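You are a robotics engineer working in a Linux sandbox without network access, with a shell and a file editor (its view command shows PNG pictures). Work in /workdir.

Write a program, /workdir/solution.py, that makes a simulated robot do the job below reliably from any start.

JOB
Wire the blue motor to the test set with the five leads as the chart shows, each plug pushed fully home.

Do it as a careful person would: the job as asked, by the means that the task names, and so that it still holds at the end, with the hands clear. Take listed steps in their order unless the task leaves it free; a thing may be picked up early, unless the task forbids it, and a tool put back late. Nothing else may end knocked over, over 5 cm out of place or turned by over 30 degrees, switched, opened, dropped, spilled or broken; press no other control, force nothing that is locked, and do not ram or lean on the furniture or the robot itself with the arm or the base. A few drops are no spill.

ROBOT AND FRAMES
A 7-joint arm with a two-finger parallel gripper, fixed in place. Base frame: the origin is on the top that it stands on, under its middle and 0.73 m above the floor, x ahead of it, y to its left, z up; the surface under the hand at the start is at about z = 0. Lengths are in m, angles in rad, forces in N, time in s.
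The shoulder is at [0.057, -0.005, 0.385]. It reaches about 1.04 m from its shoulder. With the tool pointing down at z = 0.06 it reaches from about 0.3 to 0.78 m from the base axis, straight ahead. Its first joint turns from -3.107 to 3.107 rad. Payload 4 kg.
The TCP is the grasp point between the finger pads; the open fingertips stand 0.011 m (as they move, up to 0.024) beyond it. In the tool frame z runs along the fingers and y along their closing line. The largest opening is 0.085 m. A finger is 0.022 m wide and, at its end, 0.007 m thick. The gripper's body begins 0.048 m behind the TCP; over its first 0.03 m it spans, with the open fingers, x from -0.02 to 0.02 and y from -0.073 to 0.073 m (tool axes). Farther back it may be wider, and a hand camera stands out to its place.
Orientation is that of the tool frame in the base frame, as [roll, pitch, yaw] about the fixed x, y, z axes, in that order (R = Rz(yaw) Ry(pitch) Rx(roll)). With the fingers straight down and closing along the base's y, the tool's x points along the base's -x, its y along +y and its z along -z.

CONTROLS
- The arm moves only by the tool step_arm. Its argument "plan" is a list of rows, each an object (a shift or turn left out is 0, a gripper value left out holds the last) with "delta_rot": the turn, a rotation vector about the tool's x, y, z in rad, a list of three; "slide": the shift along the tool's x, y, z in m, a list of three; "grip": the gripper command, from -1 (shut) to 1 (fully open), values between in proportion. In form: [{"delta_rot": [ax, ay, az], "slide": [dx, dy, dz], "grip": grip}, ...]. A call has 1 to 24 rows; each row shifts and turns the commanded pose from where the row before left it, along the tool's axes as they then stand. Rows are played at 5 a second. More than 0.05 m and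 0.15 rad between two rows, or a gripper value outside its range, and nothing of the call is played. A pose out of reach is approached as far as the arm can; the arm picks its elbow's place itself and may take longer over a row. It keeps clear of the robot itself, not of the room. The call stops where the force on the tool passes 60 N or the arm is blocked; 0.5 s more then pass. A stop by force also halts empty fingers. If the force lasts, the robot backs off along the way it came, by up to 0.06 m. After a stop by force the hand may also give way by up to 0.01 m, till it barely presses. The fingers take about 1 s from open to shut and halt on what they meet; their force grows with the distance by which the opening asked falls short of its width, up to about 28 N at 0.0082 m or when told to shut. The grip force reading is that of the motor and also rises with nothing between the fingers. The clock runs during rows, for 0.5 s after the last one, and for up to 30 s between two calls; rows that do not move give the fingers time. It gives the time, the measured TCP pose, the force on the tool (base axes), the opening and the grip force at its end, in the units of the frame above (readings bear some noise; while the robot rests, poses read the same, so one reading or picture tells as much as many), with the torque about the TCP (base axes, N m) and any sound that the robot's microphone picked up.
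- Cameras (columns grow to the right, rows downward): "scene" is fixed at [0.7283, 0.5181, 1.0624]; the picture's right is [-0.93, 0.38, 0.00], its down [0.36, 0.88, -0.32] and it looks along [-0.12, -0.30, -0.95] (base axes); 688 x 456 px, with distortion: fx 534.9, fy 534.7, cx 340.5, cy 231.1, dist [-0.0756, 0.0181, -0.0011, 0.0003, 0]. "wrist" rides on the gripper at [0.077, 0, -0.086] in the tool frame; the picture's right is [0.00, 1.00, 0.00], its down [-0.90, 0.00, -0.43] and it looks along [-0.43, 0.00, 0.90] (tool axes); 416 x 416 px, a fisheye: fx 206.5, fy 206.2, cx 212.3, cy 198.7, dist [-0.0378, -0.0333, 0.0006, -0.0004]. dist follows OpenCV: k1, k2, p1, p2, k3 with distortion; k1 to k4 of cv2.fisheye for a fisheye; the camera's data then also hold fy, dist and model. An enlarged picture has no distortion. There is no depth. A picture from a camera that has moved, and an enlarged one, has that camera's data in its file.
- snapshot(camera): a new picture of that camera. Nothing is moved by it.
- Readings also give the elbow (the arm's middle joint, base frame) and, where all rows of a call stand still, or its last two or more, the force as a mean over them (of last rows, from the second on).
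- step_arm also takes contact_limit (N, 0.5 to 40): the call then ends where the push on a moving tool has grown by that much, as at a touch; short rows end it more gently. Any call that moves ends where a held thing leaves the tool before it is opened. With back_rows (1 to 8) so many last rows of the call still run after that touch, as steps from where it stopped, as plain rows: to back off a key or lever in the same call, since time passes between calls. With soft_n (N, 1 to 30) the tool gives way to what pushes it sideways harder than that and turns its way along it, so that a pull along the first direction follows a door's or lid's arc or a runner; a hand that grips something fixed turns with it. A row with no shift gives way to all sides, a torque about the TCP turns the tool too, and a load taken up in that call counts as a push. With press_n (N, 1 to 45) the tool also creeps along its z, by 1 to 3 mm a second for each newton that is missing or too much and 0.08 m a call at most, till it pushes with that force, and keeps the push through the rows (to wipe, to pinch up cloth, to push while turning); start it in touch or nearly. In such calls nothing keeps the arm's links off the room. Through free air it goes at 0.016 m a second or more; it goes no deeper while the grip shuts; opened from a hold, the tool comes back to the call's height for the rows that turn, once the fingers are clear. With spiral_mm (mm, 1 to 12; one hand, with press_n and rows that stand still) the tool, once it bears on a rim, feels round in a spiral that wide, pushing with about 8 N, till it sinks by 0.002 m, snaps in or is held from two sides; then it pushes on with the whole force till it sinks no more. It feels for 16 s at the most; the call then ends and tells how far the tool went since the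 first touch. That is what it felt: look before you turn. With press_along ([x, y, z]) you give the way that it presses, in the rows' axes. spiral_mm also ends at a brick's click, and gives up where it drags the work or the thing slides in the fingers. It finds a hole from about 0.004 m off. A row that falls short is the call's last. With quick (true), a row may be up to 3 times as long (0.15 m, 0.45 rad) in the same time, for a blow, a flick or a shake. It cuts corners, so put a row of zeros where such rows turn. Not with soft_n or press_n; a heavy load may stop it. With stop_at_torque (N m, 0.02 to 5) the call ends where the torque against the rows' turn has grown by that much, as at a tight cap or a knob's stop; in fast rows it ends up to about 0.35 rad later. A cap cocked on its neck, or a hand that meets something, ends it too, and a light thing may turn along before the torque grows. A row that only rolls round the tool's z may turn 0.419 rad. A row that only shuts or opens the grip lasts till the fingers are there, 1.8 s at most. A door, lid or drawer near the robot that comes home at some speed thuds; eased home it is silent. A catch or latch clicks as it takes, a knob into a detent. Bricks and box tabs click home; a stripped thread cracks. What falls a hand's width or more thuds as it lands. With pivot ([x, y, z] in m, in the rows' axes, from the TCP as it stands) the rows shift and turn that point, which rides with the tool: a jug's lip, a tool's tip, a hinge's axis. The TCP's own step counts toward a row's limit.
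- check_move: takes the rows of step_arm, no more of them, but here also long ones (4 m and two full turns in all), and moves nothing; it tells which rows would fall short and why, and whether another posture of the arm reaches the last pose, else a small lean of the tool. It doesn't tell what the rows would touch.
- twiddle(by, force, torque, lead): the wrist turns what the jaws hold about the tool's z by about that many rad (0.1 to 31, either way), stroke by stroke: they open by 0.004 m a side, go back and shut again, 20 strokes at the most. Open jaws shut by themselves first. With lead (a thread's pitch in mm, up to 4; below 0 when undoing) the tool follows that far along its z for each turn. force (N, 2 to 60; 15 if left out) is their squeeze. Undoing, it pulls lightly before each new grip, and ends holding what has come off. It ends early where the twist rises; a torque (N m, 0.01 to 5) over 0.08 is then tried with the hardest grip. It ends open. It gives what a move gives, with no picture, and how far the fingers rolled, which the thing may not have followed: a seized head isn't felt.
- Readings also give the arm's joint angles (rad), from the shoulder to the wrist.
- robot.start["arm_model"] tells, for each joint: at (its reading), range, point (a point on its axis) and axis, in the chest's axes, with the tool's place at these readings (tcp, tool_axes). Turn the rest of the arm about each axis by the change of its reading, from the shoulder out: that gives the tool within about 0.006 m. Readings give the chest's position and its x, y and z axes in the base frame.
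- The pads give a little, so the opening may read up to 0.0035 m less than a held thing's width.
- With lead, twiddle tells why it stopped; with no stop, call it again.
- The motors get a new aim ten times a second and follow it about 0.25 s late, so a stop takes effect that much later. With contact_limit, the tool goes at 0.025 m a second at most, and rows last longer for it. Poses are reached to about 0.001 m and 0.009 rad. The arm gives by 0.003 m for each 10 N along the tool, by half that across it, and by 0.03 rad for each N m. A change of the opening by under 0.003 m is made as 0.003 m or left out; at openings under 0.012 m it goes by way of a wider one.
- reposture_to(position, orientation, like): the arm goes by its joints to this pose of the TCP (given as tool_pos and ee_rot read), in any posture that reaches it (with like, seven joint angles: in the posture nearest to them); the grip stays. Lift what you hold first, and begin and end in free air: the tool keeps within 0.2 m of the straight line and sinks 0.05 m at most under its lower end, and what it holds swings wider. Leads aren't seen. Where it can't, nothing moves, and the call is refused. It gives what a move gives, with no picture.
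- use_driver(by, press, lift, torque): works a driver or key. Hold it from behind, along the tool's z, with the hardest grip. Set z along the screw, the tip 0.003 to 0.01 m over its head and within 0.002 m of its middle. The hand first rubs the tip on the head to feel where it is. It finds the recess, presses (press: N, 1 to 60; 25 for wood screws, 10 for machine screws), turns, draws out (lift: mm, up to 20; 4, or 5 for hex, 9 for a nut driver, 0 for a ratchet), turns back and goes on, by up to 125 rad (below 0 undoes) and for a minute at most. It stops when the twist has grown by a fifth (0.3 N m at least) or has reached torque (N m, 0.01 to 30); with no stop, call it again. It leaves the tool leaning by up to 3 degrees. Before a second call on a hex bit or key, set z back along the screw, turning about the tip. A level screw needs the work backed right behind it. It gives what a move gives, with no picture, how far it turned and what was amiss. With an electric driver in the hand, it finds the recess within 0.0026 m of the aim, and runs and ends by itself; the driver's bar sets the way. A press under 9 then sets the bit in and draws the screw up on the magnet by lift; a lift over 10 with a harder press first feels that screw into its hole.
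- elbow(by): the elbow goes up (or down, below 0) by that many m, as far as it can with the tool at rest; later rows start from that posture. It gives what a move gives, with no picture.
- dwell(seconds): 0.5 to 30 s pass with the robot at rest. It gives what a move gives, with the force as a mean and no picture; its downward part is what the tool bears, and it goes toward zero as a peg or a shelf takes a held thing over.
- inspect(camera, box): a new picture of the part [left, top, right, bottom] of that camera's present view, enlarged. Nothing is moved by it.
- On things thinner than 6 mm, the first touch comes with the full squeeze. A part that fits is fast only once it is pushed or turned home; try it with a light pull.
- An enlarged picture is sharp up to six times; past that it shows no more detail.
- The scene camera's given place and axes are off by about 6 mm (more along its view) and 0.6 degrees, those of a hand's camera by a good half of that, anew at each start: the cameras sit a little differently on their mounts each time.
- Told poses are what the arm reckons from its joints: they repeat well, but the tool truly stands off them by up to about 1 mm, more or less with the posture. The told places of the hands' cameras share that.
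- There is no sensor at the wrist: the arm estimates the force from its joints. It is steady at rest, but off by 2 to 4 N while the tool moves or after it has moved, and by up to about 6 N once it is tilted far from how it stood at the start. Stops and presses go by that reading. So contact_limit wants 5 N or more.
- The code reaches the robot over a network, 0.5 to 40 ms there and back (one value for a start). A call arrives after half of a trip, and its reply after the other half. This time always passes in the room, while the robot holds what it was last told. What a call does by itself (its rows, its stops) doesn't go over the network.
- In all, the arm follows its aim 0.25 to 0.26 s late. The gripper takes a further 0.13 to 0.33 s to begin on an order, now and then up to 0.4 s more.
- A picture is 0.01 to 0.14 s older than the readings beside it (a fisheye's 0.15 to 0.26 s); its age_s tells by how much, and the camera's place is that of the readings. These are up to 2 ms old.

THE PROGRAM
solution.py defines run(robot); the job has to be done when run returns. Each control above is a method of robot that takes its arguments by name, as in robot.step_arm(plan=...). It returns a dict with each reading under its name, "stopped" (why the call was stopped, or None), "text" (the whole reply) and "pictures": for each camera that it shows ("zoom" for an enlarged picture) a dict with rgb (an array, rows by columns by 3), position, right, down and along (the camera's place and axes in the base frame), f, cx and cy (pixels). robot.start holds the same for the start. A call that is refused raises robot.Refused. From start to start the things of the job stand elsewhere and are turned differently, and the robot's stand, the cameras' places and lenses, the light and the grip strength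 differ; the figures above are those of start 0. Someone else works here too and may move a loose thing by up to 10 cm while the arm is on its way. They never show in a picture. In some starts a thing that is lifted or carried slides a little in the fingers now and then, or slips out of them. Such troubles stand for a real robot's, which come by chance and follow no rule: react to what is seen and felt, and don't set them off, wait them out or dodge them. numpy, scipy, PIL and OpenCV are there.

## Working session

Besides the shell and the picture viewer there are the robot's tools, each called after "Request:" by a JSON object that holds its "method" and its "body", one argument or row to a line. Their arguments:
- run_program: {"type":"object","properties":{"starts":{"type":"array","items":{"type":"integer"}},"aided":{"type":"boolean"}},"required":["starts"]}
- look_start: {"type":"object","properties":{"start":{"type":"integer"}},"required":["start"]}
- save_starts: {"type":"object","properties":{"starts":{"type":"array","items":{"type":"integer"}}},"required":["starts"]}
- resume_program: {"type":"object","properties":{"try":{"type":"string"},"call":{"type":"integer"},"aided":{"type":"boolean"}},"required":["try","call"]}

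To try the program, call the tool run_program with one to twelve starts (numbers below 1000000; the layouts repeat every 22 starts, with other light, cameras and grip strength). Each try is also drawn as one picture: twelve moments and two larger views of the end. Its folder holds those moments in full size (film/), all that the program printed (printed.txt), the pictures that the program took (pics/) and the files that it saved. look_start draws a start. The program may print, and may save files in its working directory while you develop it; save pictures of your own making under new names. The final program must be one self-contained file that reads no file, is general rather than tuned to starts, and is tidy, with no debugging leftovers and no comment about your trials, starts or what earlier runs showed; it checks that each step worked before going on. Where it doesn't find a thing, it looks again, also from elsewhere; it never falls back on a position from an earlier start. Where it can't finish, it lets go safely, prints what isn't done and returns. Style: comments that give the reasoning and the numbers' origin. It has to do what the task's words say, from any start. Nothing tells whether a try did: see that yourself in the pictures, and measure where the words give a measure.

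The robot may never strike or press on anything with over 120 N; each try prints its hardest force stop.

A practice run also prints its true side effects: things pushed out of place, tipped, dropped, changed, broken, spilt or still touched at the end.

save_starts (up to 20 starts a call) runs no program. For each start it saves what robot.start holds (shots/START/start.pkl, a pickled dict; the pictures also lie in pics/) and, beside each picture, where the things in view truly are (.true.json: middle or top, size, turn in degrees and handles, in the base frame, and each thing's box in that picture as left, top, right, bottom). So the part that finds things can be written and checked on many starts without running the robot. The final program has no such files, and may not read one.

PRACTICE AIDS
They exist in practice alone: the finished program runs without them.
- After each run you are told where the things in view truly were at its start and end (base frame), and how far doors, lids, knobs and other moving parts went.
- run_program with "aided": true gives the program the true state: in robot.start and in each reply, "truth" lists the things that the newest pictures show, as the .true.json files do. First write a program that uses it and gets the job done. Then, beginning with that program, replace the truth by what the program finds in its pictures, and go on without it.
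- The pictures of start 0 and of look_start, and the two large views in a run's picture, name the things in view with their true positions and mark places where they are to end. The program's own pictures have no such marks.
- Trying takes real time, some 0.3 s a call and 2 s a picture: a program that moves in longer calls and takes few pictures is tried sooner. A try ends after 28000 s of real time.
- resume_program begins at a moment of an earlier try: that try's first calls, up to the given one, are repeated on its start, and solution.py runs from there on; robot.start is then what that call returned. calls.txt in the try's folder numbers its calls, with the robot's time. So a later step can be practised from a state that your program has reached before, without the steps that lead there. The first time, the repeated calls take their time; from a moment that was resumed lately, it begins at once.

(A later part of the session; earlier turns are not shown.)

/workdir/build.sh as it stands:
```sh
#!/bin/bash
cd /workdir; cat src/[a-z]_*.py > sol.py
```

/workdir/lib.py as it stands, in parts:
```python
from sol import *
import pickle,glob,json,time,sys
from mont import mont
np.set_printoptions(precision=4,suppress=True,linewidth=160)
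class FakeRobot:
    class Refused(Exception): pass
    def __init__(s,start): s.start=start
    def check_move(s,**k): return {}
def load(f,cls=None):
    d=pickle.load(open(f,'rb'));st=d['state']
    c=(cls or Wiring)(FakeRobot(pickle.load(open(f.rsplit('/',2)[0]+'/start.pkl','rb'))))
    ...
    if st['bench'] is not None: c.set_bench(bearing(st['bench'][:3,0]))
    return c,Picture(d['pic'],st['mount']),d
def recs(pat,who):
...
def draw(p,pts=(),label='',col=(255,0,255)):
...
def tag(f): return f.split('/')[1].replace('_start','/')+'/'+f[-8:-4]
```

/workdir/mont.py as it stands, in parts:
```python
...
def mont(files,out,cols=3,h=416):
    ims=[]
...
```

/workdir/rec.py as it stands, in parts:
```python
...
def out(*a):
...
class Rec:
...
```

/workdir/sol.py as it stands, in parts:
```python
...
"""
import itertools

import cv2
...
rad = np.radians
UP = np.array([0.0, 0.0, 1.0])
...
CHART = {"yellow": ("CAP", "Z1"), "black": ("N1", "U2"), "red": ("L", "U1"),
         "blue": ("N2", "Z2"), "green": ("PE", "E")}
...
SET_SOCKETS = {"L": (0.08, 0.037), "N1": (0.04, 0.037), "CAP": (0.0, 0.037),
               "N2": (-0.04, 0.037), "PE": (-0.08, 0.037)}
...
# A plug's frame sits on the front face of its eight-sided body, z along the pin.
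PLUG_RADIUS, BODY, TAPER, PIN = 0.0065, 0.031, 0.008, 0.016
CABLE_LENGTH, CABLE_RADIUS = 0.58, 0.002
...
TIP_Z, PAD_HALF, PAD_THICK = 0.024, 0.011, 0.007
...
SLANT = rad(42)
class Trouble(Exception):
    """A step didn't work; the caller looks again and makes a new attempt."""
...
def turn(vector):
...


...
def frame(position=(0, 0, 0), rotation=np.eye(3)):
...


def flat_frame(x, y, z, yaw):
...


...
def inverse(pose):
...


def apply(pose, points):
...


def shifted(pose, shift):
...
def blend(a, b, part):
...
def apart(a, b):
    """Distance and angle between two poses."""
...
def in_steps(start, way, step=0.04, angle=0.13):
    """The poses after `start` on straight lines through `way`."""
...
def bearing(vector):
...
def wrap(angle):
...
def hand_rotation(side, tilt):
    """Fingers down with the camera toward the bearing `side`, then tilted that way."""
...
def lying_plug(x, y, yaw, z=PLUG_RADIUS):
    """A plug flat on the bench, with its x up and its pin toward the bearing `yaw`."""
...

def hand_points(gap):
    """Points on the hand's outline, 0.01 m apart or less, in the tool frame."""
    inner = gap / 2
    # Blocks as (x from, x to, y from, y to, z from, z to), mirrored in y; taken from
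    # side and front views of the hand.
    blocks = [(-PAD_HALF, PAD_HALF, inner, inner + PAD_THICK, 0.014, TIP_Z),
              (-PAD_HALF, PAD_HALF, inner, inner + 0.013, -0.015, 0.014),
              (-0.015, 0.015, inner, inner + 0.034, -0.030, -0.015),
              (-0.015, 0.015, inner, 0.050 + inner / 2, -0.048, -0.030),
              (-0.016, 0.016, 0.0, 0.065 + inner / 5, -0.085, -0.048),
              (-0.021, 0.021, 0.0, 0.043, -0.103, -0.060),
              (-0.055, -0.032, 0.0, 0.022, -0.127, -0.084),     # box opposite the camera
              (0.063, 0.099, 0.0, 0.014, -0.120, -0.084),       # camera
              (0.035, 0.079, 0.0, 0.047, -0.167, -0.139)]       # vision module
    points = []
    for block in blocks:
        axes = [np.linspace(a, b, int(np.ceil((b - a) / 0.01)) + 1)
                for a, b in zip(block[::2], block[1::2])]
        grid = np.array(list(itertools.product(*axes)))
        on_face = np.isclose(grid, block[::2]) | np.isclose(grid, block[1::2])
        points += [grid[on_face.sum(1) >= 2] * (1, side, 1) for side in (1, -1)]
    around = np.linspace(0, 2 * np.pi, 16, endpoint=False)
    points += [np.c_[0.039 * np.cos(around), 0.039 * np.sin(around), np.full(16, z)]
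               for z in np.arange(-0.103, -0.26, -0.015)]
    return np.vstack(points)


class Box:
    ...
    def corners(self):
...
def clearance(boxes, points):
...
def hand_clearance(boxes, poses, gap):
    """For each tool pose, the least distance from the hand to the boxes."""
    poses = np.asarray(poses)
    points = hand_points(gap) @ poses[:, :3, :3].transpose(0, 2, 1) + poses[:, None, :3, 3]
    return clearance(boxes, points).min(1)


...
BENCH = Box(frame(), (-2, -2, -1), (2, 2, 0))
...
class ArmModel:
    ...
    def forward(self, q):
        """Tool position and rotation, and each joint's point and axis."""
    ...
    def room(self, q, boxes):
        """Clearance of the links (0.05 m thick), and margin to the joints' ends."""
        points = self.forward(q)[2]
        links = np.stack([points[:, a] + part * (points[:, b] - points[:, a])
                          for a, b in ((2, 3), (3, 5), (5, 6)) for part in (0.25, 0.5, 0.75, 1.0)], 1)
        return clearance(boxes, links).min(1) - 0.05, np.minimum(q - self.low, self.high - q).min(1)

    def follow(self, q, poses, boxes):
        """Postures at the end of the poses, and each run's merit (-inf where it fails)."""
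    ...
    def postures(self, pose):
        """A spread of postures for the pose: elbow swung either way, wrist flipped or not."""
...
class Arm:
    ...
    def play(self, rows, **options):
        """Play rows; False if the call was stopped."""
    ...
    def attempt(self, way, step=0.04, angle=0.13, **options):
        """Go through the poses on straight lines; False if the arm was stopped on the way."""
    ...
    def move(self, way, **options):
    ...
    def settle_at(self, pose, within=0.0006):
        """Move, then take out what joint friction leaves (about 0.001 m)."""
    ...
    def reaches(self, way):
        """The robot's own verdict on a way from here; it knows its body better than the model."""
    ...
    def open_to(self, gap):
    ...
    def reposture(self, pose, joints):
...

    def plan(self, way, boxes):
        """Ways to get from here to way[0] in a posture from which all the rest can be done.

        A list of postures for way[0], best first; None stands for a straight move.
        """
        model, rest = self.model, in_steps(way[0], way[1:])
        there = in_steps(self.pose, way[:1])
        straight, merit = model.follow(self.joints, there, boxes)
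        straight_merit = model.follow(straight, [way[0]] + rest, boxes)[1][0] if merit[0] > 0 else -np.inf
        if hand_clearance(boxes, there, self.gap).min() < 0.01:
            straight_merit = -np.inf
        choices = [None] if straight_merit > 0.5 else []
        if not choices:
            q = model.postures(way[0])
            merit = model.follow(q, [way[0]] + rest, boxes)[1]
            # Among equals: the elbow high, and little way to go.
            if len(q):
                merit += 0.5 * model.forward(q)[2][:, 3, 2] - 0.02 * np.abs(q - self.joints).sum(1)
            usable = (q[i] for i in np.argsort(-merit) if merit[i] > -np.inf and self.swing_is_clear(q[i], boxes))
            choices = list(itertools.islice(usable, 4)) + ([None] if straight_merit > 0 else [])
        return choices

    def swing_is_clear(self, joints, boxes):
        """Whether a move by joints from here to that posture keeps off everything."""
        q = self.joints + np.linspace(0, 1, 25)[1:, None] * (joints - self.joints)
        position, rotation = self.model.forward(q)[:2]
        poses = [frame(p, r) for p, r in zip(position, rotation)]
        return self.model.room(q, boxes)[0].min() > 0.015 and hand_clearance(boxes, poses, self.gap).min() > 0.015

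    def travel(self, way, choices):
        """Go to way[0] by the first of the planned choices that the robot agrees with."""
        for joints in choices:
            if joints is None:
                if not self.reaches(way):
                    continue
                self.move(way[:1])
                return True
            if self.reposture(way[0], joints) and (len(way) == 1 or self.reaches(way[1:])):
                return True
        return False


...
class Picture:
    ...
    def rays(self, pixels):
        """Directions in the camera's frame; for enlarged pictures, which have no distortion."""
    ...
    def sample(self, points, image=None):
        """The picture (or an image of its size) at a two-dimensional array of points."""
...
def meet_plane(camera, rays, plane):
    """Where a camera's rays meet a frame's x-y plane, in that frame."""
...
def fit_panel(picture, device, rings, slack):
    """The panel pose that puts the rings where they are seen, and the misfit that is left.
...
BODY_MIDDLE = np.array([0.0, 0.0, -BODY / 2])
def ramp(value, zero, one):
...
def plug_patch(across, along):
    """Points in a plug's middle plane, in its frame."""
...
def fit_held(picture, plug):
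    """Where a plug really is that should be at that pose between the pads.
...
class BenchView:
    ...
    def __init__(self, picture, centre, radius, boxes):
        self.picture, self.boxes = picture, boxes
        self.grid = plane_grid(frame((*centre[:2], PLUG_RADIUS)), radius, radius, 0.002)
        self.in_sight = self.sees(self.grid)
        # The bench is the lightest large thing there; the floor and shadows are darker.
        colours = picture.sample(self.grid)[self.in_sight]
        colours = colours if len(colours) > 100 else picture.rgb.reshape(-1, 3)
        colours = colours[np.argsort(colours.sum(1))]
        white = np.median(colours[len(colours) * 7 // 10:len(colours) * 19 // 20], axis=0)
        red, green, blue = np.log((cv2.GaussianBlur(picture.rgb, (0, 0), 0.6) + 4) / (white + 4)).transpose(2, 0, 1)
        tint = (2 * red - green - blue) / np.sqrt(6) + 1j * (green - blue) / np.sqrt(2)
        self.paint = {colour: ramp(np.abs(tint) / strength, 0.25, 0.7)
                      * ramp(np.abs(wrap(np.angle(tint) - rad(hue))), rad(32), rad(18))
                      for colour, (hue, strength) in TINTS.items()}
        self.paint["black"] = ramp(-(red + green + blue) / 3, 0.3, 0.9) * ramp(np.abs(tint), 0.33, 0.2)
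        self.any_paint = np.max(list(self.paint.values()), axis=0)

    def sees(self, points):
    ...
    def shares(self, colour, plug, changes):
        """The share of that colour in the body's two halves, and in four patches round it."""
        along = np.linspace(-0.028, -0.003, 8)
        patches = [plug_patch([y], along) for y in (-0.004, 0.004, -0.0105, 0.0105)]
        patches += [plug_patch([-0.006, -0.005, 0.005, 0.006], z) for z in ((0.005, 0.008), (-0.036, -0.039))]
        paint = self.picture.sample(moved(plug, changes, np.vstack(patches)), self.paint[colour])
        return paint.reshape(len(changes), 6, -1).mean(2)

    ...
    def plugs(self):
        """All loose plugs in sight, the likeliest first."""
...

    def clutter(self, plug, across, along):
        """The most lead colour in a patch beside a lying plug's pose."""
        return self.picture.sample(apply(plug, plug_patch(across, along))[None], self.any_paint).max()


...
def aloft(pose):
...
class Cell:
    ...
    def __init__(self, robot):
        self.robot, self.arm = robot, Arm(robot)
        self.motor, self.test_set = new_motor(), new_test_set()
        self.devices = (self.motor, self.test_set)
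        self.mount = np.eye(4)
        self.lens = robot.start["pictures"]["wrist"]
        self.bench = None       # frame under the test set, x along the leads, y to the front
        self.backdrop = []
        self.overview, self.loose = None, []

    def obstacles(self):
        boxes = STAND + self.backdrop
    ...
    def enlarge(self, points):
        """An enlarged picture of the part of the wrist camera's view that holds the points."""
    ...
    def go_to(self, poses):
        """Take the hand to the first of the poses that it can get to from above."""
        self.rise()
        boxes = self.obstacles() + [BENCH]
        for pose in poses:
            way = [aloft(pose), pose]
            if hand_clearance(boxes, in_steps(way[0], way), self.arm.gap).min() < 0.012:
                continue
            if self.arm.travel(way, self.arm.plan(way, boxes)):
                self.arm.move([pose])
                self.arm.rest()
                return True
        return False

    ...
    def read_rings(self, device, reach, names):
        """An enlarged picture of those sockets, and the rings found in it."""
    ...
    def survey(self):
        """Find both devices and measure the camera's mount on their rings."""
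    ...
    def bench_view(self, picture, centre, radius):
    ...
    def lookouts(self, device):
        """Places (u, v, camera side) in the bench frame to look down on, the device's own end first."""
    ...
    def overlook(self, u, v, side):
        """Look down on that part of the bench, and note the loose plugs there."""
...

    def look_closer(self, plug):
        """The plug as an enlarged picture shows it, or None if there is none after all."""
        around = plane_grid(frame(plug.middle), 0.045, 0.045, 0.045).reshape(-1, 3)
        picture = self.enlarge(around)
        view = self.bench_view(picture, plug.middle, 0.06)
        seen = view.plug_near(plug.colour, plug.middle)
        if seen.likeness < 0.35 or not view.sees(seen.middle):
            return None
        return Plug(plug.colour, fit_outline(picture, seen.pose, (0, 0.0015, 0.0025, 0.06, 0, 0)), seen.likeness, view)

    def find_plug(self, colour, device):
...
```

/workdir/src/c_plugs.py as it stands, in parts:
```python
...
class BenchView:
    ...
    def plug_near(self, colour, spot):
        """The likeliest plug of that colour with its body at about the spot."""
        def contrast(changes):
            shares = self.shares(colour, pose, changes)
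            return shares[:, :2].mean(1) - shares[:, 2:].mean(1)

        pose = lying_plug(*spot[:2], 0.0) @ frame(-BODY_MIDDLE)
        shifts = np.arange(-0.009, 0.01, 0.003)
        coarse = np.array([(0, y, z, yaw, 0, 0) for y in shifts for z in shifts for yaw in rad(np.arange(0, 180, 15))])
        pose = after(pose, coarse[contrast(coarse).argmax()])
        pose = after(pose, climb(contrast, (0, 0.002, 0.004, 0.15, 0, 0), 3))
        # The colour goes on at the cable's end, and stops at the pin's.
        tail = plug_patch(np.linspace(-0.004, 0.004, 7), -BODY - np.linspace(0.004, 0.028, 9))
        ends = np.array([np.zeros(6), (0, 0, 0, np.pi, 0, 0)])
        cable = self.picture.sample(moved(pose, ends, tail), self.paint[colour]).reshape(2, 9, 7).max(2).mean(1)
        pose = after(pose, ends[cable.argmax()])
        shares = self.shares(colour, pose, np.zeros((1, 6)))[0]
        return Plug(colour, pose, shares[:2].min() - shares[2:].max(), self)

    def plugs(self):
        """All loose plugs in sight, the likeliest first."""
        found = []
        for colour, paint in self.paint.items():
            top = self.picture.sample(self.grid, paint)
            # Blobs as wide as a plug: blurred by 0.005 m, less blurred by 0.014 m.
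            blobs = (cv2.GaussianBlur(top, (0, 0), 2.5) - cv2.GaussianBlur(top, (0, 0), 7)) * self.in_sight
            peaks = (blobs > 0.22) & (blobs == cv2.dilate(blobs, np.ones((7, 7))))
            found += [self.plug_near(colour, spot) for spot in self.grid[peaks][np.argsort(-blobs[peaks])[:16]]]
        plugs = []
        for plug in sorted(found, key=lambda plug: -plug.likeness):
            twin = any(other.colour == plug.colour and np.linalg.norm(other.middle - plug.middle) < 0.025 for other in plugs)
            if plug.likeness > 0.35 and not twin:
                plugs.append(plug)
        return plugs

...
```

View /workdir/v/n.png

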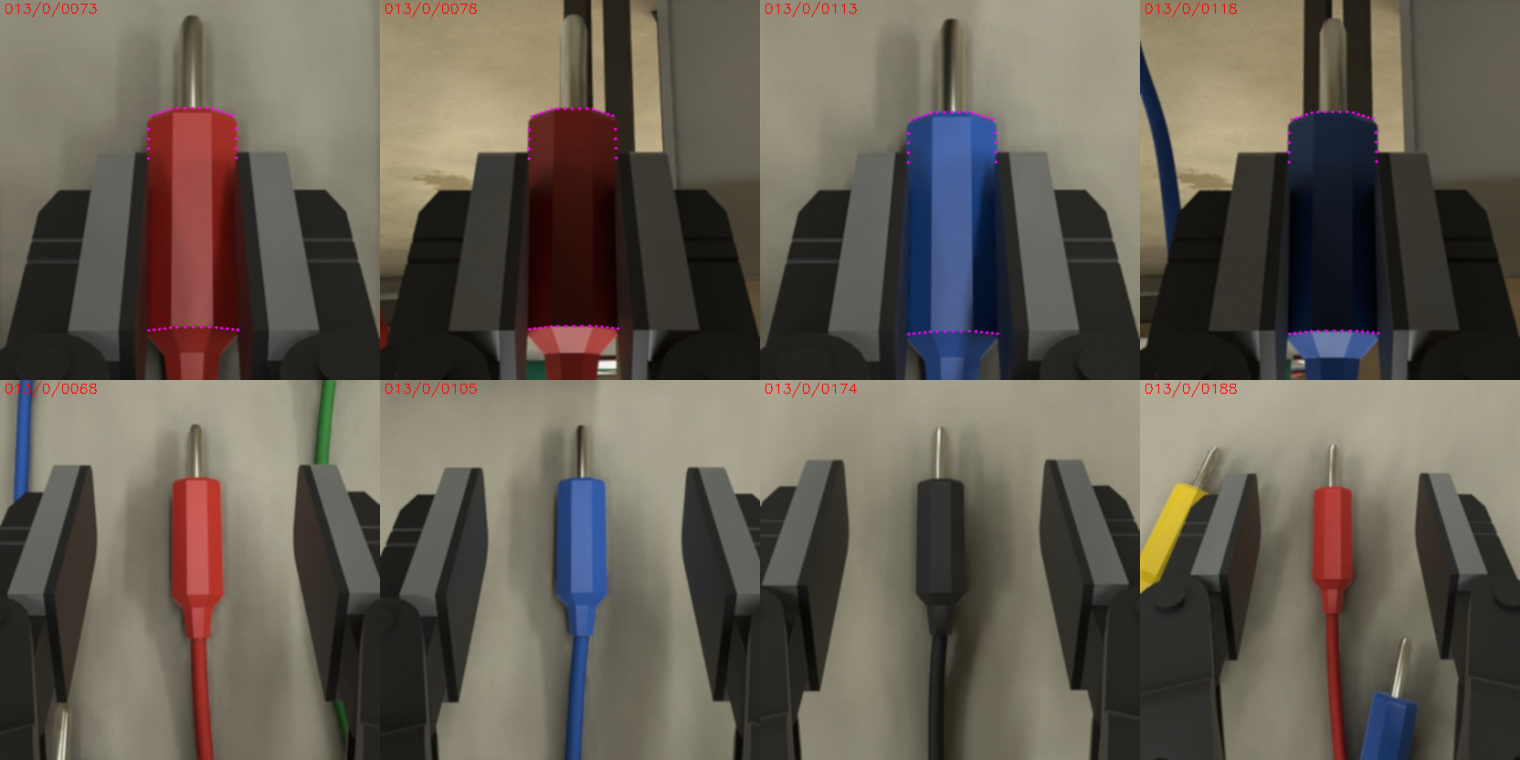

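```bash
cd /workdir && python3 - <<'EOF'
p='src/a_base.py';s=open(p).read()
s=s.replace("PLUG_RADIUS, BODY, TAPER, PIN = 0.0065, 0.031, 0.008, 0.016","PLUG_RADIUS, BODY, TAPER, PIN = 0.0065, 0.0296, 0.01, 0.016")
s=s.replace("import itertools\n","import functools\nimport itertools\n")
s=s.replace("def hand_points(gap):","@functools.lru_cache(maxsize=None)\ndef hand_points(gap):")
s=s.replace("points = hand_points(gap) @","points = hand_points(round(gap, 3)) @")
s=s.replace('''        return clearance(boxes, links).min(1) - 0.05, np.minimum(q - self.low, self.high - q).min(1)''',
'''        # A straight elbow is an end, too: the arm's reach ends there.
        margin = np.minimum(np.minimum(q - self.low, self.high - q).min(1), 0.7 * (np.abs(q[:, 3]) - 0.2))
        return clearance(boxes, links).min(1) - 0.05, margin''')
a=s.index('    def plan(self');b=s.index('    def swing_is_clear')
s=s[:a]+'''    def plan(self, way, boxes, least):
        """Ways to get from here to way[0] in a posture that does all the rest with the `least` merit.

        A list of postures for way[0], best first; None stands for a straight move.
        """
        model, rest = self.model, way[:1] + in_steps(way[0], way[1:])
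        there = in_steps(self.pose, way[:1])
        q, merit = model.follow(self.joints, there, boxes)
        is_open = merit[0] > 0.2 and hand_clearance(boxes, there, self.gap).min() > 0.01
        straight_merit = model.follow(q, rest, boxes)[1][0] if is_open else -np.inf
        if straight_merit > max(least, 0.5):
            yield None
        q = model.postures(way[0])
        merit = model.follow(q, rest, boxes)[1]
        q, merit = q[merit > least], merit[merit > least]
        if len(q):
            # Among equals: the elbow high, and little way to go.
            merit += 0.5 * model.forward(q)[2][:, 3, 2] - 0.02 * np.abs(q - self.joints).sum(1)
            yield from itertools.islice((q[i] for i in np.argsort(-merit) if self.swing_is_clear(q[i], boxes)), 4)
        if least < straight_merit <= 0.5:
            yield None

'''+s[b:]
a=s.index('    def travel(self')
s=s[:a]+'''    def travel(self, way, boxes, least=0.0):
        """Go to way[0] by the first of the planned choices that the robot agrees with."""
        for joints in self.plan(way, boxes, least):
            if joints is None:
                if self.reaches(way):
                    self.move(way[:1])
                    return True
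            elif self.reposture(way[0], joints) and (len(way) == 1 or self.reaches(way[1:])):
                return True
        return False
'''
s=s.replace("A list of postures for way[0], best first; None stands for a straight move.","Yields postures for way[0], best first; None stands for a straight move.")
open(p,'w').write(s)

p='src/c_plugs.py';s=open(p).read()
s=s.replace('''        self.paint["black"] = ramp(-(red + green + blue) / 3, 0.3, 0.9) * ramp(np.abs(tint), 0.33, 0.2)
        self.any_paint = np.max(list(self.paint.values()), axis=0)
''','''        # Black is told from shadow by being narrow: darker than all within 0.01 m of it.
        dark = -(red + green + blue) / 3 * ramp(np.abs(tint), 0.33, 0.2)
        width = 2 * round(0.01 * picture.focal[0] / np.linalg.norm(picture.pose[:3, 3] - centre)) + 1
        narrow = cv2.morphologyEx(dark.astype(np.float32), cv2.MORPH_TOPHAT, np.ones((width, width)))
        self.paint["black"] = ramp(narrow, 0.2, 0.75)
''')
a=s.index('    def clutter(')
s=s[:a]+'''    def paint_at(self, points, but=None):
        """How much the points look like any lead, or any `but` the one of that colour."""
        return self.picture.sample(points, np.max([paint for colour, paint in self.paint.items() if colour != but], 0))

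    def clutter(self, plug, across, along, but=None):
        """The most lead colour in a patch given in a lying plug's frame."""
        return self.paint_at(apply(plug, plug_patch(across, along))[None], but).max()

    def bare_radius(self, points, but):
        """How far the bench is seen to be bare round the points, but for one lead."""
        bare = self.in_sight & (self.paint_at(self.grid, but) < 0.4)
        radius = cv2.distanceTransform(np.pad(bare, 1).astype(np.uint8), cv2.DIST_L2, 5) * 0.002
        cells = np.clip(np.round((points - self.grid[0, 0])[..., :2] / 0.002).astype(int) + 1, 0, len(radius) - 1)
        return radius[cells[..., 1], cells[..., 0]]
'''
s=s.replace("along = np.linspace(-0.028, -0.003, 8)","along = np.linspace(-BODY + 0.003, -0.003, 8)").replace("(-0.036, -0.039))]","(-0.036, -0.038))]")
open(p,'w').write(s)

p='src/d_job.py';s=open(p).read()
s=s.replace("if self.arm.travel(way, self.arm.plan(way, boxes)):","if self.arm.travel(way, boxes):")
s=s.replace('''        self.overview, self.loose = None, []
''','''        self.overview, self.loose = None, []
        self.ground = None      # outline of the part of the bench that things were seen to lie on
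''')
s=s.replace('''    def look_closer(self''','''    def map_ground(self):
        """The bench's edges aren't known; but it surely is there between the things on it."""
        things = [corner for device in self.devices for corner in device.boxes()[0].corners()]
        for device in (self.test_set, self.motor):
            things += [plug.middle for plug in self.overlook(*self.lookouts(device)[0]) if plug.likeness > 0.6]
        self.ground = cv2.convexHull(np.array(things, np.float32)[:, :2].copy())

    def look_closer(self''')
open(p,'w').write(s)
EOF
cat > src/e_job.py <<'EOF'


# ---------------------------------------------------------------- the job

HOVER = 0.045           # height above a grip for the last look
LOOK_GAP = 0.04         # the fingers leave the plug and its surroundings in view
OVER = PIN + 0.06       # height above a seat at which the pin passes over seated plugs
BACK_OFF = frame((0, 0, -0.04))     # along the fingers, this takes the pads off a seated plug


class Grip:
    """A way to take a lying plug.

    The pads meet it `back` behind its front face, tilted by `tilt` toward the camera's
    side (the pin's, unless `flip`) and rolled by `roll` about the plug.  They open to
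    `gap`, and their lowest corner comes down to `floor` above the bench.
    """

    def __init__(self, back, gap, tilt=np.pi / 2 - SLANT, roll=0.0, flip=False, floor=0.0):
        self.back, self.gap, self.tilt, self.roll, self.flip, self.floor = back, gap, tilt, roll, flip, floor

    def pose(self, plug):
        sink = (PLUG_RADIUS - self.floor - (self.gap / 2 + PAD_THICK) * abs(np.sin(self.roll))) / np.cos(self.roll)
        # The plug's axis cuts a chord off the pad's lowest corner; its middle is the grip point.
        slope = np.tan(max(self.tilt, 1e-3))
        ahead = (min(sink / slope, 2 * PAD_HALF) - sink * slope) / 2
        point = np.array([-PAD_HALF, 0, TIP_Z]) + turn([0, -self.tilt, 0]) @ (ahead, 0, -sink)
        rotation = turn(plug[:3, 2] * self.roll) @ hand_rotation(bearing(plug[:3, 2]) + np.pi * self.flip, self.tilt)
        return frame(apply(plug, (0, 0, -self.back)) - rotation @ point, rotation)

    def along(self):
        """The stretch of the plug beside which the pads are lower than a cable's top."""
        reach = 0.0055 if self.tilt > 0.3 else PAD_HALF
        return -self.back + np.linspace(-reach, reach, 12)

    def lands_free(self, plug):
        """Whether the pads come down on bare bench, and shut without catching a cable."""
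        across = np.arange(0.009, self.gap / 2 + PAD_THICK + 0.0005, 0.001)
        return plug.view.clutter(plug.pose, np.r_[across, -across], self.along(), but=plug.colour) < 0.5

    def is_crossed(self, plug):
        """Whether another cable lies across the plug just there."""
        return plug.view.clutter(plug.pose, (-0.003, 0.0, 0.003), self.along(), but=plug.colour) > 0.6


# Grips from which a plug can go straight into its socket.  Nearer than 0.018 m to the
# front the pads would meet the panel, farther than 0.024 m they would leave the body.
FINE_GRIPS = [Grip(back, gap) for gap in (0.022, 0.018) for back in (0.021, 0.024, 0.018)]
# Grips that only serve to move a plug to a bare spot, the best first.  Most stay above
# the cables; the rolled ones lean the hand off a device, those on the pin get in
# between plugs that lie side by side.
ROUGH_GRIPS = [Grip(back, 0.018 if back > 0 else 0.011, rad(tilt), rad(roll), flip, 0.001 if roll else 0.0045)
               for backs, rolls in (((0.015, 0.023, 0.007), (0,)), ((0.03, -0.013), (0,)), ((0.015, 0.027), (14, -14)))
               for tilt, flip in ((0, False), (20, False), (0, True), (20, True), (40, False), (40, True))
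               for back in backs for roll in rolls if back > 0 or not tilt]


class Wiring(Cell):
    def __init__(self, robot):
        super().__init__(robot)
        self.trail = []         # while a plug is held: the poses that lead back to where it lay

    def neighbours_clear(self, grip, plug):
        """The least distance from the hand, in the grip's pose, to other loose plugs."""
        boxes = [box for other in self.loose if np.linalg.norm(other.middle - plug[:3, 3]) < 0.15
                 for box in other.boxes()]
        return hand_clearance(boxes, [grip.pose(plug)], grip.gap).min() if boxes else 1.0

    def descent(self, grip, plug):
        """The way down to a grip and the hand's least distance to the devices on it."""
        pose = grip.pose(plug)
        way = [aloft(pose), shifted(pose, UP * HOVER), pose]
        boxes = self.obstacles()
        return way, min(hand_clearance(boxes, in_steps(way[0], way[1:2]), LOOK_GAP).min(),
                        hand_clearance(boxes, in_steps(way[1], way[2:], step=0.015), grip.gap).min())

    def seats(self, device, socket, held):
        """Tool poses that hold the plug home, clear of seated plugs; the hand leans back if it can."""
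        for lean in rad([-90, -115, -65, -140, -40, 180, 0, 135, 90, 45]):
            seat = device.socket(socket) @ frame(rotation=hand_rotation(lean, 0)) @ inverse(held)
            way = in_steps(shifted(seat, UP * OVER), [seat, seat @ BACK_OFF], step=0.01)
            if hand_clearance(self.obstacles() + [BENCH], way, 0.02).min() > 0.001:
                yield lean, seat

    def carries(self, start, device, seat, held):
        """Ways from a grip to above a seat; the plug comes in from the front, trailing its cable."""
        lift, over = shifted(start, UP * 0.03), shifted(seat, UP * OVER)
        front = shifted(over, device.pose[:3, 1] * 0.10)
        for swing, rise in ((0.5, 0.7), (0.2, 1.0), (0.0, 1.0), (0.2, 1.4)):
            middle = frame(blend(lift, front, 0.6)[:3, 3], blend(lift, front, swing)[:3, :3])
            middle[2, 3] = lift[2, 3] + rise * (front[2, 3] - lift[2, 3])
            way = [lift, middle, front, over]
            poses = in_steps(lift, way[1:], step=0.02)
            tips = np.array([apply(pose @ held, (0, 0, PIN)) for pose in poses])
            if min(hand_clearance(self.obstacles(), poses, 0.013).min(), clearance(self.obstacles(), tips).min()) > 0.004:
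                yield way

    def approach(self, plug, device, socket):
        """Go above the plug in a posture that does for the whole way to the socket.

        Returns the grip, the hand's lean at the socket and the carry, or None.
        """
        # A neighbour that is brushed by a millimetre just rolls aside.
        grip = next((grip for grip in FINE_GRIPS if grip.lands_free(plug) and not grip.is_crossed(plug)
                     and self.neighbours_clear(grip, plug.pose) > -0.001 and self.descent(grip, plug.pose)[1] > 0.005), None)
        if not grip:
            return None
        down = self.descent(grip, plug.pose)[0]
        held = inverse(down[-1]) @ plug.pose
        seats = list(self.seats(device, socket, held))
        for least, choice in ((0.55, seats[:4]), (0.0, seats)):
            for lean, seat in choice:
                for carry in itertools.islice(self.carries(down[-1], device, seat, held), 2):
                    if self.arm.travel(down + carry + [seat, seat @ BACK_OFF], self.obstacles() + [BENCH], least):
                        return grip, lean, carry
        return None

    def pick_up(self, plug, grip):
        """From above the plug: look once more, go down and shut.  Returns the plug's pose in the hand."""
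        arm = self.arm
        arm.open_to(LOOK_GAP)
        arm.move([shifted(grip.pose(plug.pose), UP * HOVER)])
        arm.rest()
        seen = self.look_closer(plug)
        if not seen or np.linalg.norm(seen.middle - plug.middle) > 0.008 or abs(wrap(seen.yaw - plug.yaw)) > 0.25:
            raise Trouble(f"the {plug.colour} plug has moved")
        pose = grip.pose(seen.pose)
        arm.open_to(grip.gap)
        arm.settle_at(shifted(pose, UP * 0.016))
        # A touch on the bench fixes the plug's depth in the pads better than the told pose does.
        arm.attempt([shifted(pose, -UP * (0.0 if grip.floor else 0.004))], step=0.004, contact_limit=7)
        if arm.pose[2, 3] - pose[2, 3] > 0.0028:
            raise Trouble("the fingers landed on something")
        arm.open_to(0)
        self.trail = [arm.pose]
        return inverse(pose) @ seen.pose

    def carry(self, way):
        for pose in way:
            self.trail.append(pose)
        self.arm.move(way, step=0.025, angle=0.1)

    def put_down(self, pose, gap):
        """Lower the held plug to the pose, let go and lift the fingers off it."""
        self.arm.attempt([shifted(pose, UP * 0.001)], step=0.005, contact_limit=7)
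        self.arm.open_to(gap)
        self.trail = []
        self.arm.attempt([shifted(self.arm.pose, UP * 0.03)], step=0.015)

    def bare_spots(self, plug, device):
        """Poses near the plug at which a fine grip would have room, the best first."""
        way_out = bearing(self.bench[:3, 0]) + (np.pi if device is self.motor else 0)
        shifts = np.arange(-0.18, 0.181, 0.01)
        trials = np.array(list(itertools.product(shifts, shifts, rad([0, 15, -15, 30, -30]))))
        fronts = apply(flat_frame(*plug.pose[:3, 3], way_out), trials * (1, 1, 0))
        pins = np.c_[np.cos(way_out + trials[:, 2]), np.sin(way_out + trials[:, 2]), np.zeros(len(trials))]
        # The pads need 0.02 m to each side of the body, the pin and the tail half as much.
        along, need = np.array([(0.012, 0.01), (-0.008, 0.017), (-0.02, 0.021), (-0.032, 0.019), (-0.05, 0.008)]).T
        spare = (self.overview.bare_radius(fronts[:, None] + along[:, None] * pins[:, None], plug.colour) - need).min(1)
        # Sideways is best: forward drags the cable, and back lays it in loops.
        merit = np.minimum(spare, 0.012) - 0.08 * np.hypot(1.4 * trials[:, 0], trials[:, 1]) - 0.008 * np.abs(trials[:, 2])
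        anchors = [other.socket(name)[:3, 3] + UP * 0.07 for other in self.devices
                   for name, colour in other.wired.items() if colour == plug.colour]
        for i in np.argsort(-merit):
            spot = lying_plug(*fronts[i, :2], way_out + trials[i, 2])
            middle = apply(spot, BODY_MIDDLE)
            if (spare[i] > -0.003 and np.linalg.norm(middle - plug.middle) > 0.02
                    and cv2.pointPolygonTest(self.ground, middle[:2].tolist(), True) > 0
                    and all(np.linalg.norm(anchor - middle) < CABLE_LENGTH - 0.07 for anchor in anchors)
                    and hand_clearance(self.obstacles(), [FINE_GRIPS[0].pose(spot)], LOOK_GAP).min() > 0.015):
                yield spot

    def rough_grips(self, plug):
        """The rough grips that keep off the devices, those that touch least else first."""
        def cost(grip):
            return (max(0.0, 0.001 - self.neighbours_clear(grip, plug.pose)) / 0.001 + 2 * grip.is_crossed(plug)
                    + 2 * (grip.floor < 0.004 and not grip.lands_free(plug)))

        return (grip for grip in sorted(ROUGH_GRIPS, key=cost) if self.descent(grip, plug.pose)[1] > 0.004)

    def move_aside(self, plug, device):
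        """Lay a plug that can't be taken for its socket where it can."""
        spots = list(itertools.islice(self.bare_spots(plug, device), 0, 60, 20))
        for spot, grip in itertools.product(spots, itertools.islice(self.rough_grips(plug), 12)):
            down, end = self.descent(grip, plug.pose)[0], grip.pose(spot)
            # The last bit goes pin first, which lays the cable straight behind the plug.
            way = [shifted(down[-1], UP * 0.025), shifted(end, UP * 0.025 - spot[:3, 2] * 0.02), shifted(end, UP * 0.01)]
            if (hand_clearance(self.obstacles(), in_steps(way[0], way[1:] + [end], step=0.02), grip.gap).min() > 0.004
                    and self.arm.travel(down + way + [end], self.obstacles() + [BENCH])):
                self.debug("rough", vars(grip), spot[:3, 3] - plug.pose[:3, 3])
                self.pick_up(plug, grip)
                if self.arm.gap < 0.002:
                    raise Trouble(f"the fingers missed the {plug.colour} plug")
                self.carry(way)
                self.put_down(end, self.arm.gap + 0.007)
                return
        raise Trouble(f"there is no way to get at the {plug.colour} plug")

    def held_pose(self, held):
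        """The plug's pose in the hand, as the camera sees it now."""
        plug = self.arm.pose @ held
        picture = self.enlarge(apply(plug, plug_patch((-0.012, 0.012), (-BODY - 0.012, PIN + 0.004))))
        return inverse(self.arm.pose) @ fit_held(picture, plug)

    def remeasure(self, device, socket):
        """Correct the device's pose by its free rings, seen in the posture in which the plug goes in."""
        free = sorted((name for name in device.sockets if name not in device.wired),
                      key=lambda name: np.linalg.norm(np.subtract(device.sockets[name], device.sockets[socket])))
        picture, rings = self.read_rings(device, 0.005, free[:3])
        if not rings:
            raise Trouble(f"the sockets of the {device.name} are not where they were")
        pose, misfit = fit_panel(picture, device, rings, np.array([0.003, 0.003, 0.0005, 0.001, 0.001, 0.005]))
        if misfit > 0.0004:
            raise Trouble(f"the sockets of the {device.name} don't fit their pattern")
        self.debug("rings", list(rings), device.socket(socket), pose @ frame((*device.sockets[socket], 0)))
        device.pose = pose

    def push_home(self, seat):
        arm = self.arm

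        def height():
            return arm.pose[2, 3] - seat[2, 3]

        arm.settle_at(shifted(seat, UP * (PIN + 0.004)))
        # The pin slides in for 0.009 m against 6 N at most, so more force means it is on the rim.
        arm.attempt([shifted(seat, UP * (PIN - 0.008))], step=0.002, contact_limit=10)
        if height() > PIN - 0.003:
            arm.play([{}] * 3, press_n=10, spiral_mm=5, press_along=(arm.pose[:3, :3].T @ -UP).tolist())
            if height() > PIN - 0.003:
                raise Trouble("the pin didn't find the hole")
        arm.attempt([shifted(arm.pose, -UP * (height() + 0.012))], step=0.002, contact_limit=28)
        if "snap" not in arm.reading["text"]:
            raise Trouble("the plug didn't snap home")

    def wire(self, colour, device, socket):
        arm = self.arm
        plug = self.find_plug(colour, device)
        plan = self.approach(plug, device, socket)
        if not plan:
            self.move_aside(plug, device)
            return
        grip, lean, carry = plan
        held = self.pick_up(plug, grip)
        if not 0.011 < arm.gap < 0.015:
            raise Trouble("the fingers didn't get the plug alone")
        self.carry(carry)
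        arm.rest()
        self.remeasure(device, socket)
        self.debug("over", held, self.held_pose(held))
        seat = device.socket(socket) @ frame(rotation=hand_rotation(lean, 0)) @ inverse(held)
        self.push_home(seat)
        self.debug("home", np.degrees(lean), seat, arm.pose)
        arm.open_to(0.022)
        self.trail = []
        device.wired[socket] = colour
        arm.attempt([arm.pose @ BACK_OFF], step=0.02)
        arm.rest()
        self.enlarge(apply(device.socket(socket), [(-0.02, -0.02, 0), (0.02, 0.02, 0.05)]))

    def recover(self):
        """Take a plug that is still held back to where it lay, and free the hand."""
        arm = self.arm
        if self.trail and arm.gap > 0.002:
            nearest = int(np.argmin([apart(arm.pose, pose)[0] for pose in self.trail]))
            arm.attempt(self.trail[nearest:0:-1], step=0.025, angle=0.1)
            self.put_down(self.trail[0], arm.gap + 0.007)
        self.trail = []
        self.rise()

    def work(self):
        self.survey()
        self.map_ground()
        # Cables run from the test set's sockets toward the motor, so that side comes first.
        steps = [(colour, self.motor, sockets[1]) for colour, sockets in CHART.items()]
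        steps += sorted(((colour, self.test_set, sockets[0]) for colour, sockets in CHART.items()),
                        key=lambda step: SET_SOCKETS[step[2]][0])
        for colour, device, socket in steps:
            for _ in range(4):
                if socket not in device.wired:
                    self.debug("=====", colour, device.name)
                    try:
                        self.wire(colour, device, socket)
                    except Trouble as trouble:
                        self.debug("TROUBLE", trouble)
                        self.recover()
        self.rise()

    def debug(self, *a):
        pass
EOF
./build.sh
cat > exp.py <<'EOF'
from sol import *
from rec import *
np.set_printoptions(precision=4,suppress=True,linewidth=200)
class W(Wiring):
    def debug(s,tag,*a):
        a=list(a)
        if len(a)>1 and getattr(a[-1],'shape',0)==(4,4):
            d=inverse(a[-2])@a[-1];a[-2:]=[np.round(d[:3,3]*1000,1)]
        if a and isinstance(a[0],dict): a[0]=[round(float(v),3) for v in a[0].values()]
        out('DBG',tag,*a)
def run(robot):
    rb=Rec(robot);c=W(rb);rb.job=c
    try: c.work()
    finally: out('DBG ===== END',len(c.motor.wired)+len(c.test_set.wired),'real',round(time.time()-rb.t0))
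EOF
cat > dbg.sh <<'EOF'
#!/bin/bash
for d in /workdir/runs/$1; do echo -n "## $(basename $d)"; awk '/^[0-9]/{n=$1} /^DBG/{ if ($2=="=====") printf "\n[%s]", n; $1=""; printf "%s;", $0}' $d/log.txt | sed "s/===== //; s/  */ /g; s/\[ /[/g; s/'//g"; echo; done
EOF
chmod +x dbg.sh; python3 -c "import exp"; cat > t.py <<'EOF'
from lib import *
for f in recs('013*','held_pose'):
    c,p,d=load(f);pl=lying_plug(0,0,0);held=inverse(FINE_GRIPS[0].pose(pl))@pl
    pose=fit_held(p,c.arm.pose@held);print(tag(f),(inverse(c.arm.pose@held)@pose)[:3,3]*1000)
for f in ['runs/013_start0/rec/0174.pkl','runs/013_start0/rec/0055.pkl','runs/013_start20/rec/0209.pkl']+list(recs('013_start20','overlook/snap'))[::3]:
    c,p,d=load(f)
    ctr=p.pose[:3,3]-p.pose[:3,2]*p.pose[2,3]/p.pose[2,2]
    v=c.bench_view(p,ctr,0.36 if 'model' in p.data else 0.06);print(tag(f),[(q.colour,round(float(q.likeness),2)) for q in v.plugs()])
EOF
python3 t.py
```

```text
013/0/0073 [0.25   0.285  0.6062]
013/0/0078 [0.     0.625  0.6469]
013/0/0113 [-0.15    0.32   -0.1656]
013/0/0118 [-0.1125  0.415   0.175 ]
013/0/0194 [-1.0348  0.4474 -1.2532]
013/0/0199 [-1.0418  0.132  -0.5258]
013/20/0073 [-0.2812 -0.265   0.025 ]
013/20/0078 [-0.125   0.13    0.3188]
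013/20/0110 [-0.1375 -0.165  -0.3031]
013/20/0115 [-0.4938  0.05    0.1781]
013/20/0143 [ 0.0234 -0.3364  0.2273]
013/20/0148 [-0.45    0.15    1.0063]
013/20/0190 [ 6.5096  1.4489 -6.9171]
013/20/0195 [-0.375  -0.23    0.8156]
013/0/0174 [('black', 0.41)]
013/0/0055 [('black', 0.85)]
013/20/0209 []
013/20/0047 [('blue', 0.99), ('red', 0.98), ('green', 0.98), ('yellow', 0.96), ('black', 0.84)]
013/20/0091 [('blue', 0.99), ('yellow', 0.96), ('green', 0.96), ('black', 0.77)]
013/20/0169 [('red', 0.99), ('blue', 0.98), ('green', 0.97), ('yellow', 0.97), ('black', 0.78), ('black', 0.48), ('black', 0.37)]
013/20/0215 [('red', 0.99), ('green', 0.98), ('blue', 0.97), ('black', 0.81)]
```

```bash
cd /workdir && cat > t.py <<'EOF'
from lib import *
ims=[];ms=[]
for f in ['runs/013_start0/rec/0174.pkl','runs/013_start0/rec/0055.pkl','runs/013_start20/rec/0209.pkl','runs/013_start20/rec/0169.pkl']:
    c,p,d=load(f)
    ctr=np.r_[meet_plane(p.pose,p.rays(np.array([[208.,208]])),frame((0,0,.0065)))[0],.0065]
    v=c.bench_view(p,ctr,0.36 if 'model' in p.data else 0.06);P=v.plugs();print(tag(f),[(q.colour,round(float(q.likeness),2),v.shares(q.colour,q.pose,np.zeros((1,6)))[0].round(2)) for q in P if q.colour=='black'])
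    ims.append(draw(p,np.array([q.middle for q in P if q.colour=='black']),tag(f)));ms.append(cv2.cvtColor((v.paint['black']*255).astype(np.uint8),cv2.COLOR_GRAY2BGR))
mont(ims+ms,'v/n.png',4,416)
EOF
python3 t.py
```

```text
013/0/0174 [('black', 0.51, array([0.9 , 0.89, 0.  , 0.  , 0.03, 0.38], dtype=float32)), ('black', 0.45, array([0.78, 1.  , 0.  , 0.  , 0.  , 0.33], dtype=float32))]
013/0/0055 [('black', 0.84, array([1.  , 1.  , 0.11, 0.  , 0.16, 0.05], dtype=float32))]
013/20/0209 [('black', 0.83, array([1.  , 0.98, 0.15, 0.  , 0.  , 0.04], dtype=float32))]
013/20/0169 [('black', 0.75, array([1.  , 0.85, 0.04, 0.  , 0.02, 0.1 ], dtype=float32)), ('black', 0.49, array([0.94, 0.93, 0.45, 0.01, 0.03, 0.26], dtype=float32)), ('black', 0.37, array([0.65, 0.42, 0.02, 0.02, 0.  , 0.05], dtype=float32))]
```

View /workdir/v/n.png

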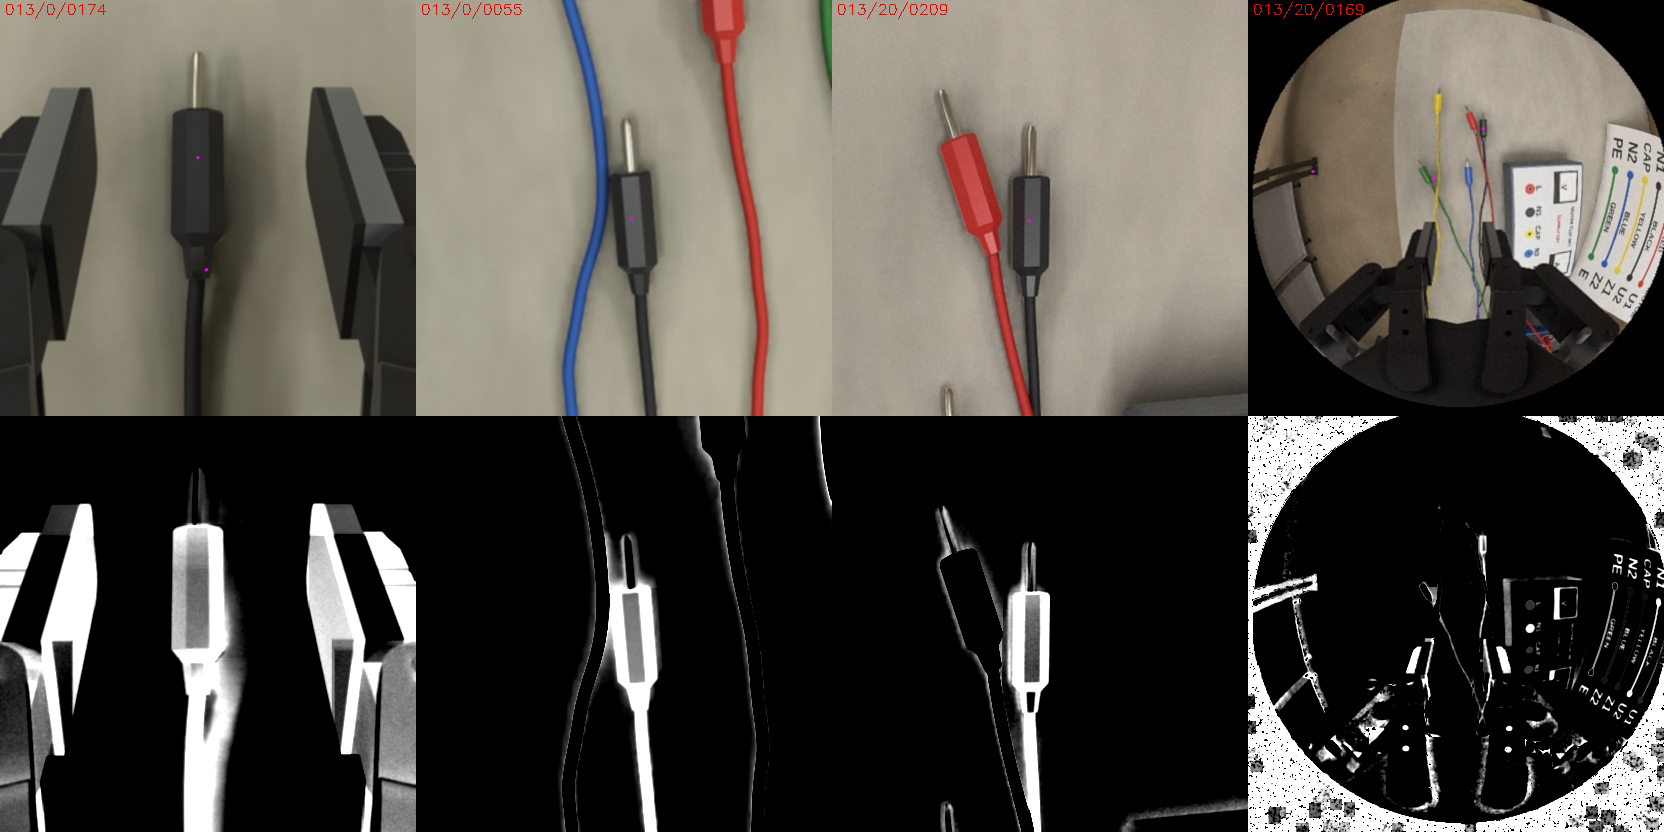

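```bash
cd /workdir && python3 - <<'EOF'
p='src/c_plugs.py';s=open(p).read()
s=s.replace("shares[:2].min() - shares[2:].max(), self)","shares[:2].min() - (shares[2:].max() + shares[2:].mean()) / 2, self)")
s=s.replace("if plug.likeness > 0.35 and not twin:","if plug.likeness > 0.45 and not twin:").replace("plug.middle) < 0.025 for","plug.middle) < 0.035 for")
open(p,'w').write(s)
p='src/e_job.py';s=open(p).read()
s=s.replace("but=plug.colour) < 0.5","but=plug.colour) < 0.85").replace("but=plug.colour) > 0.6","but=plug.colour) > 0.85")
open(p,'w').write(s)
EOF
./build.sh
```

```text
(no output)
```

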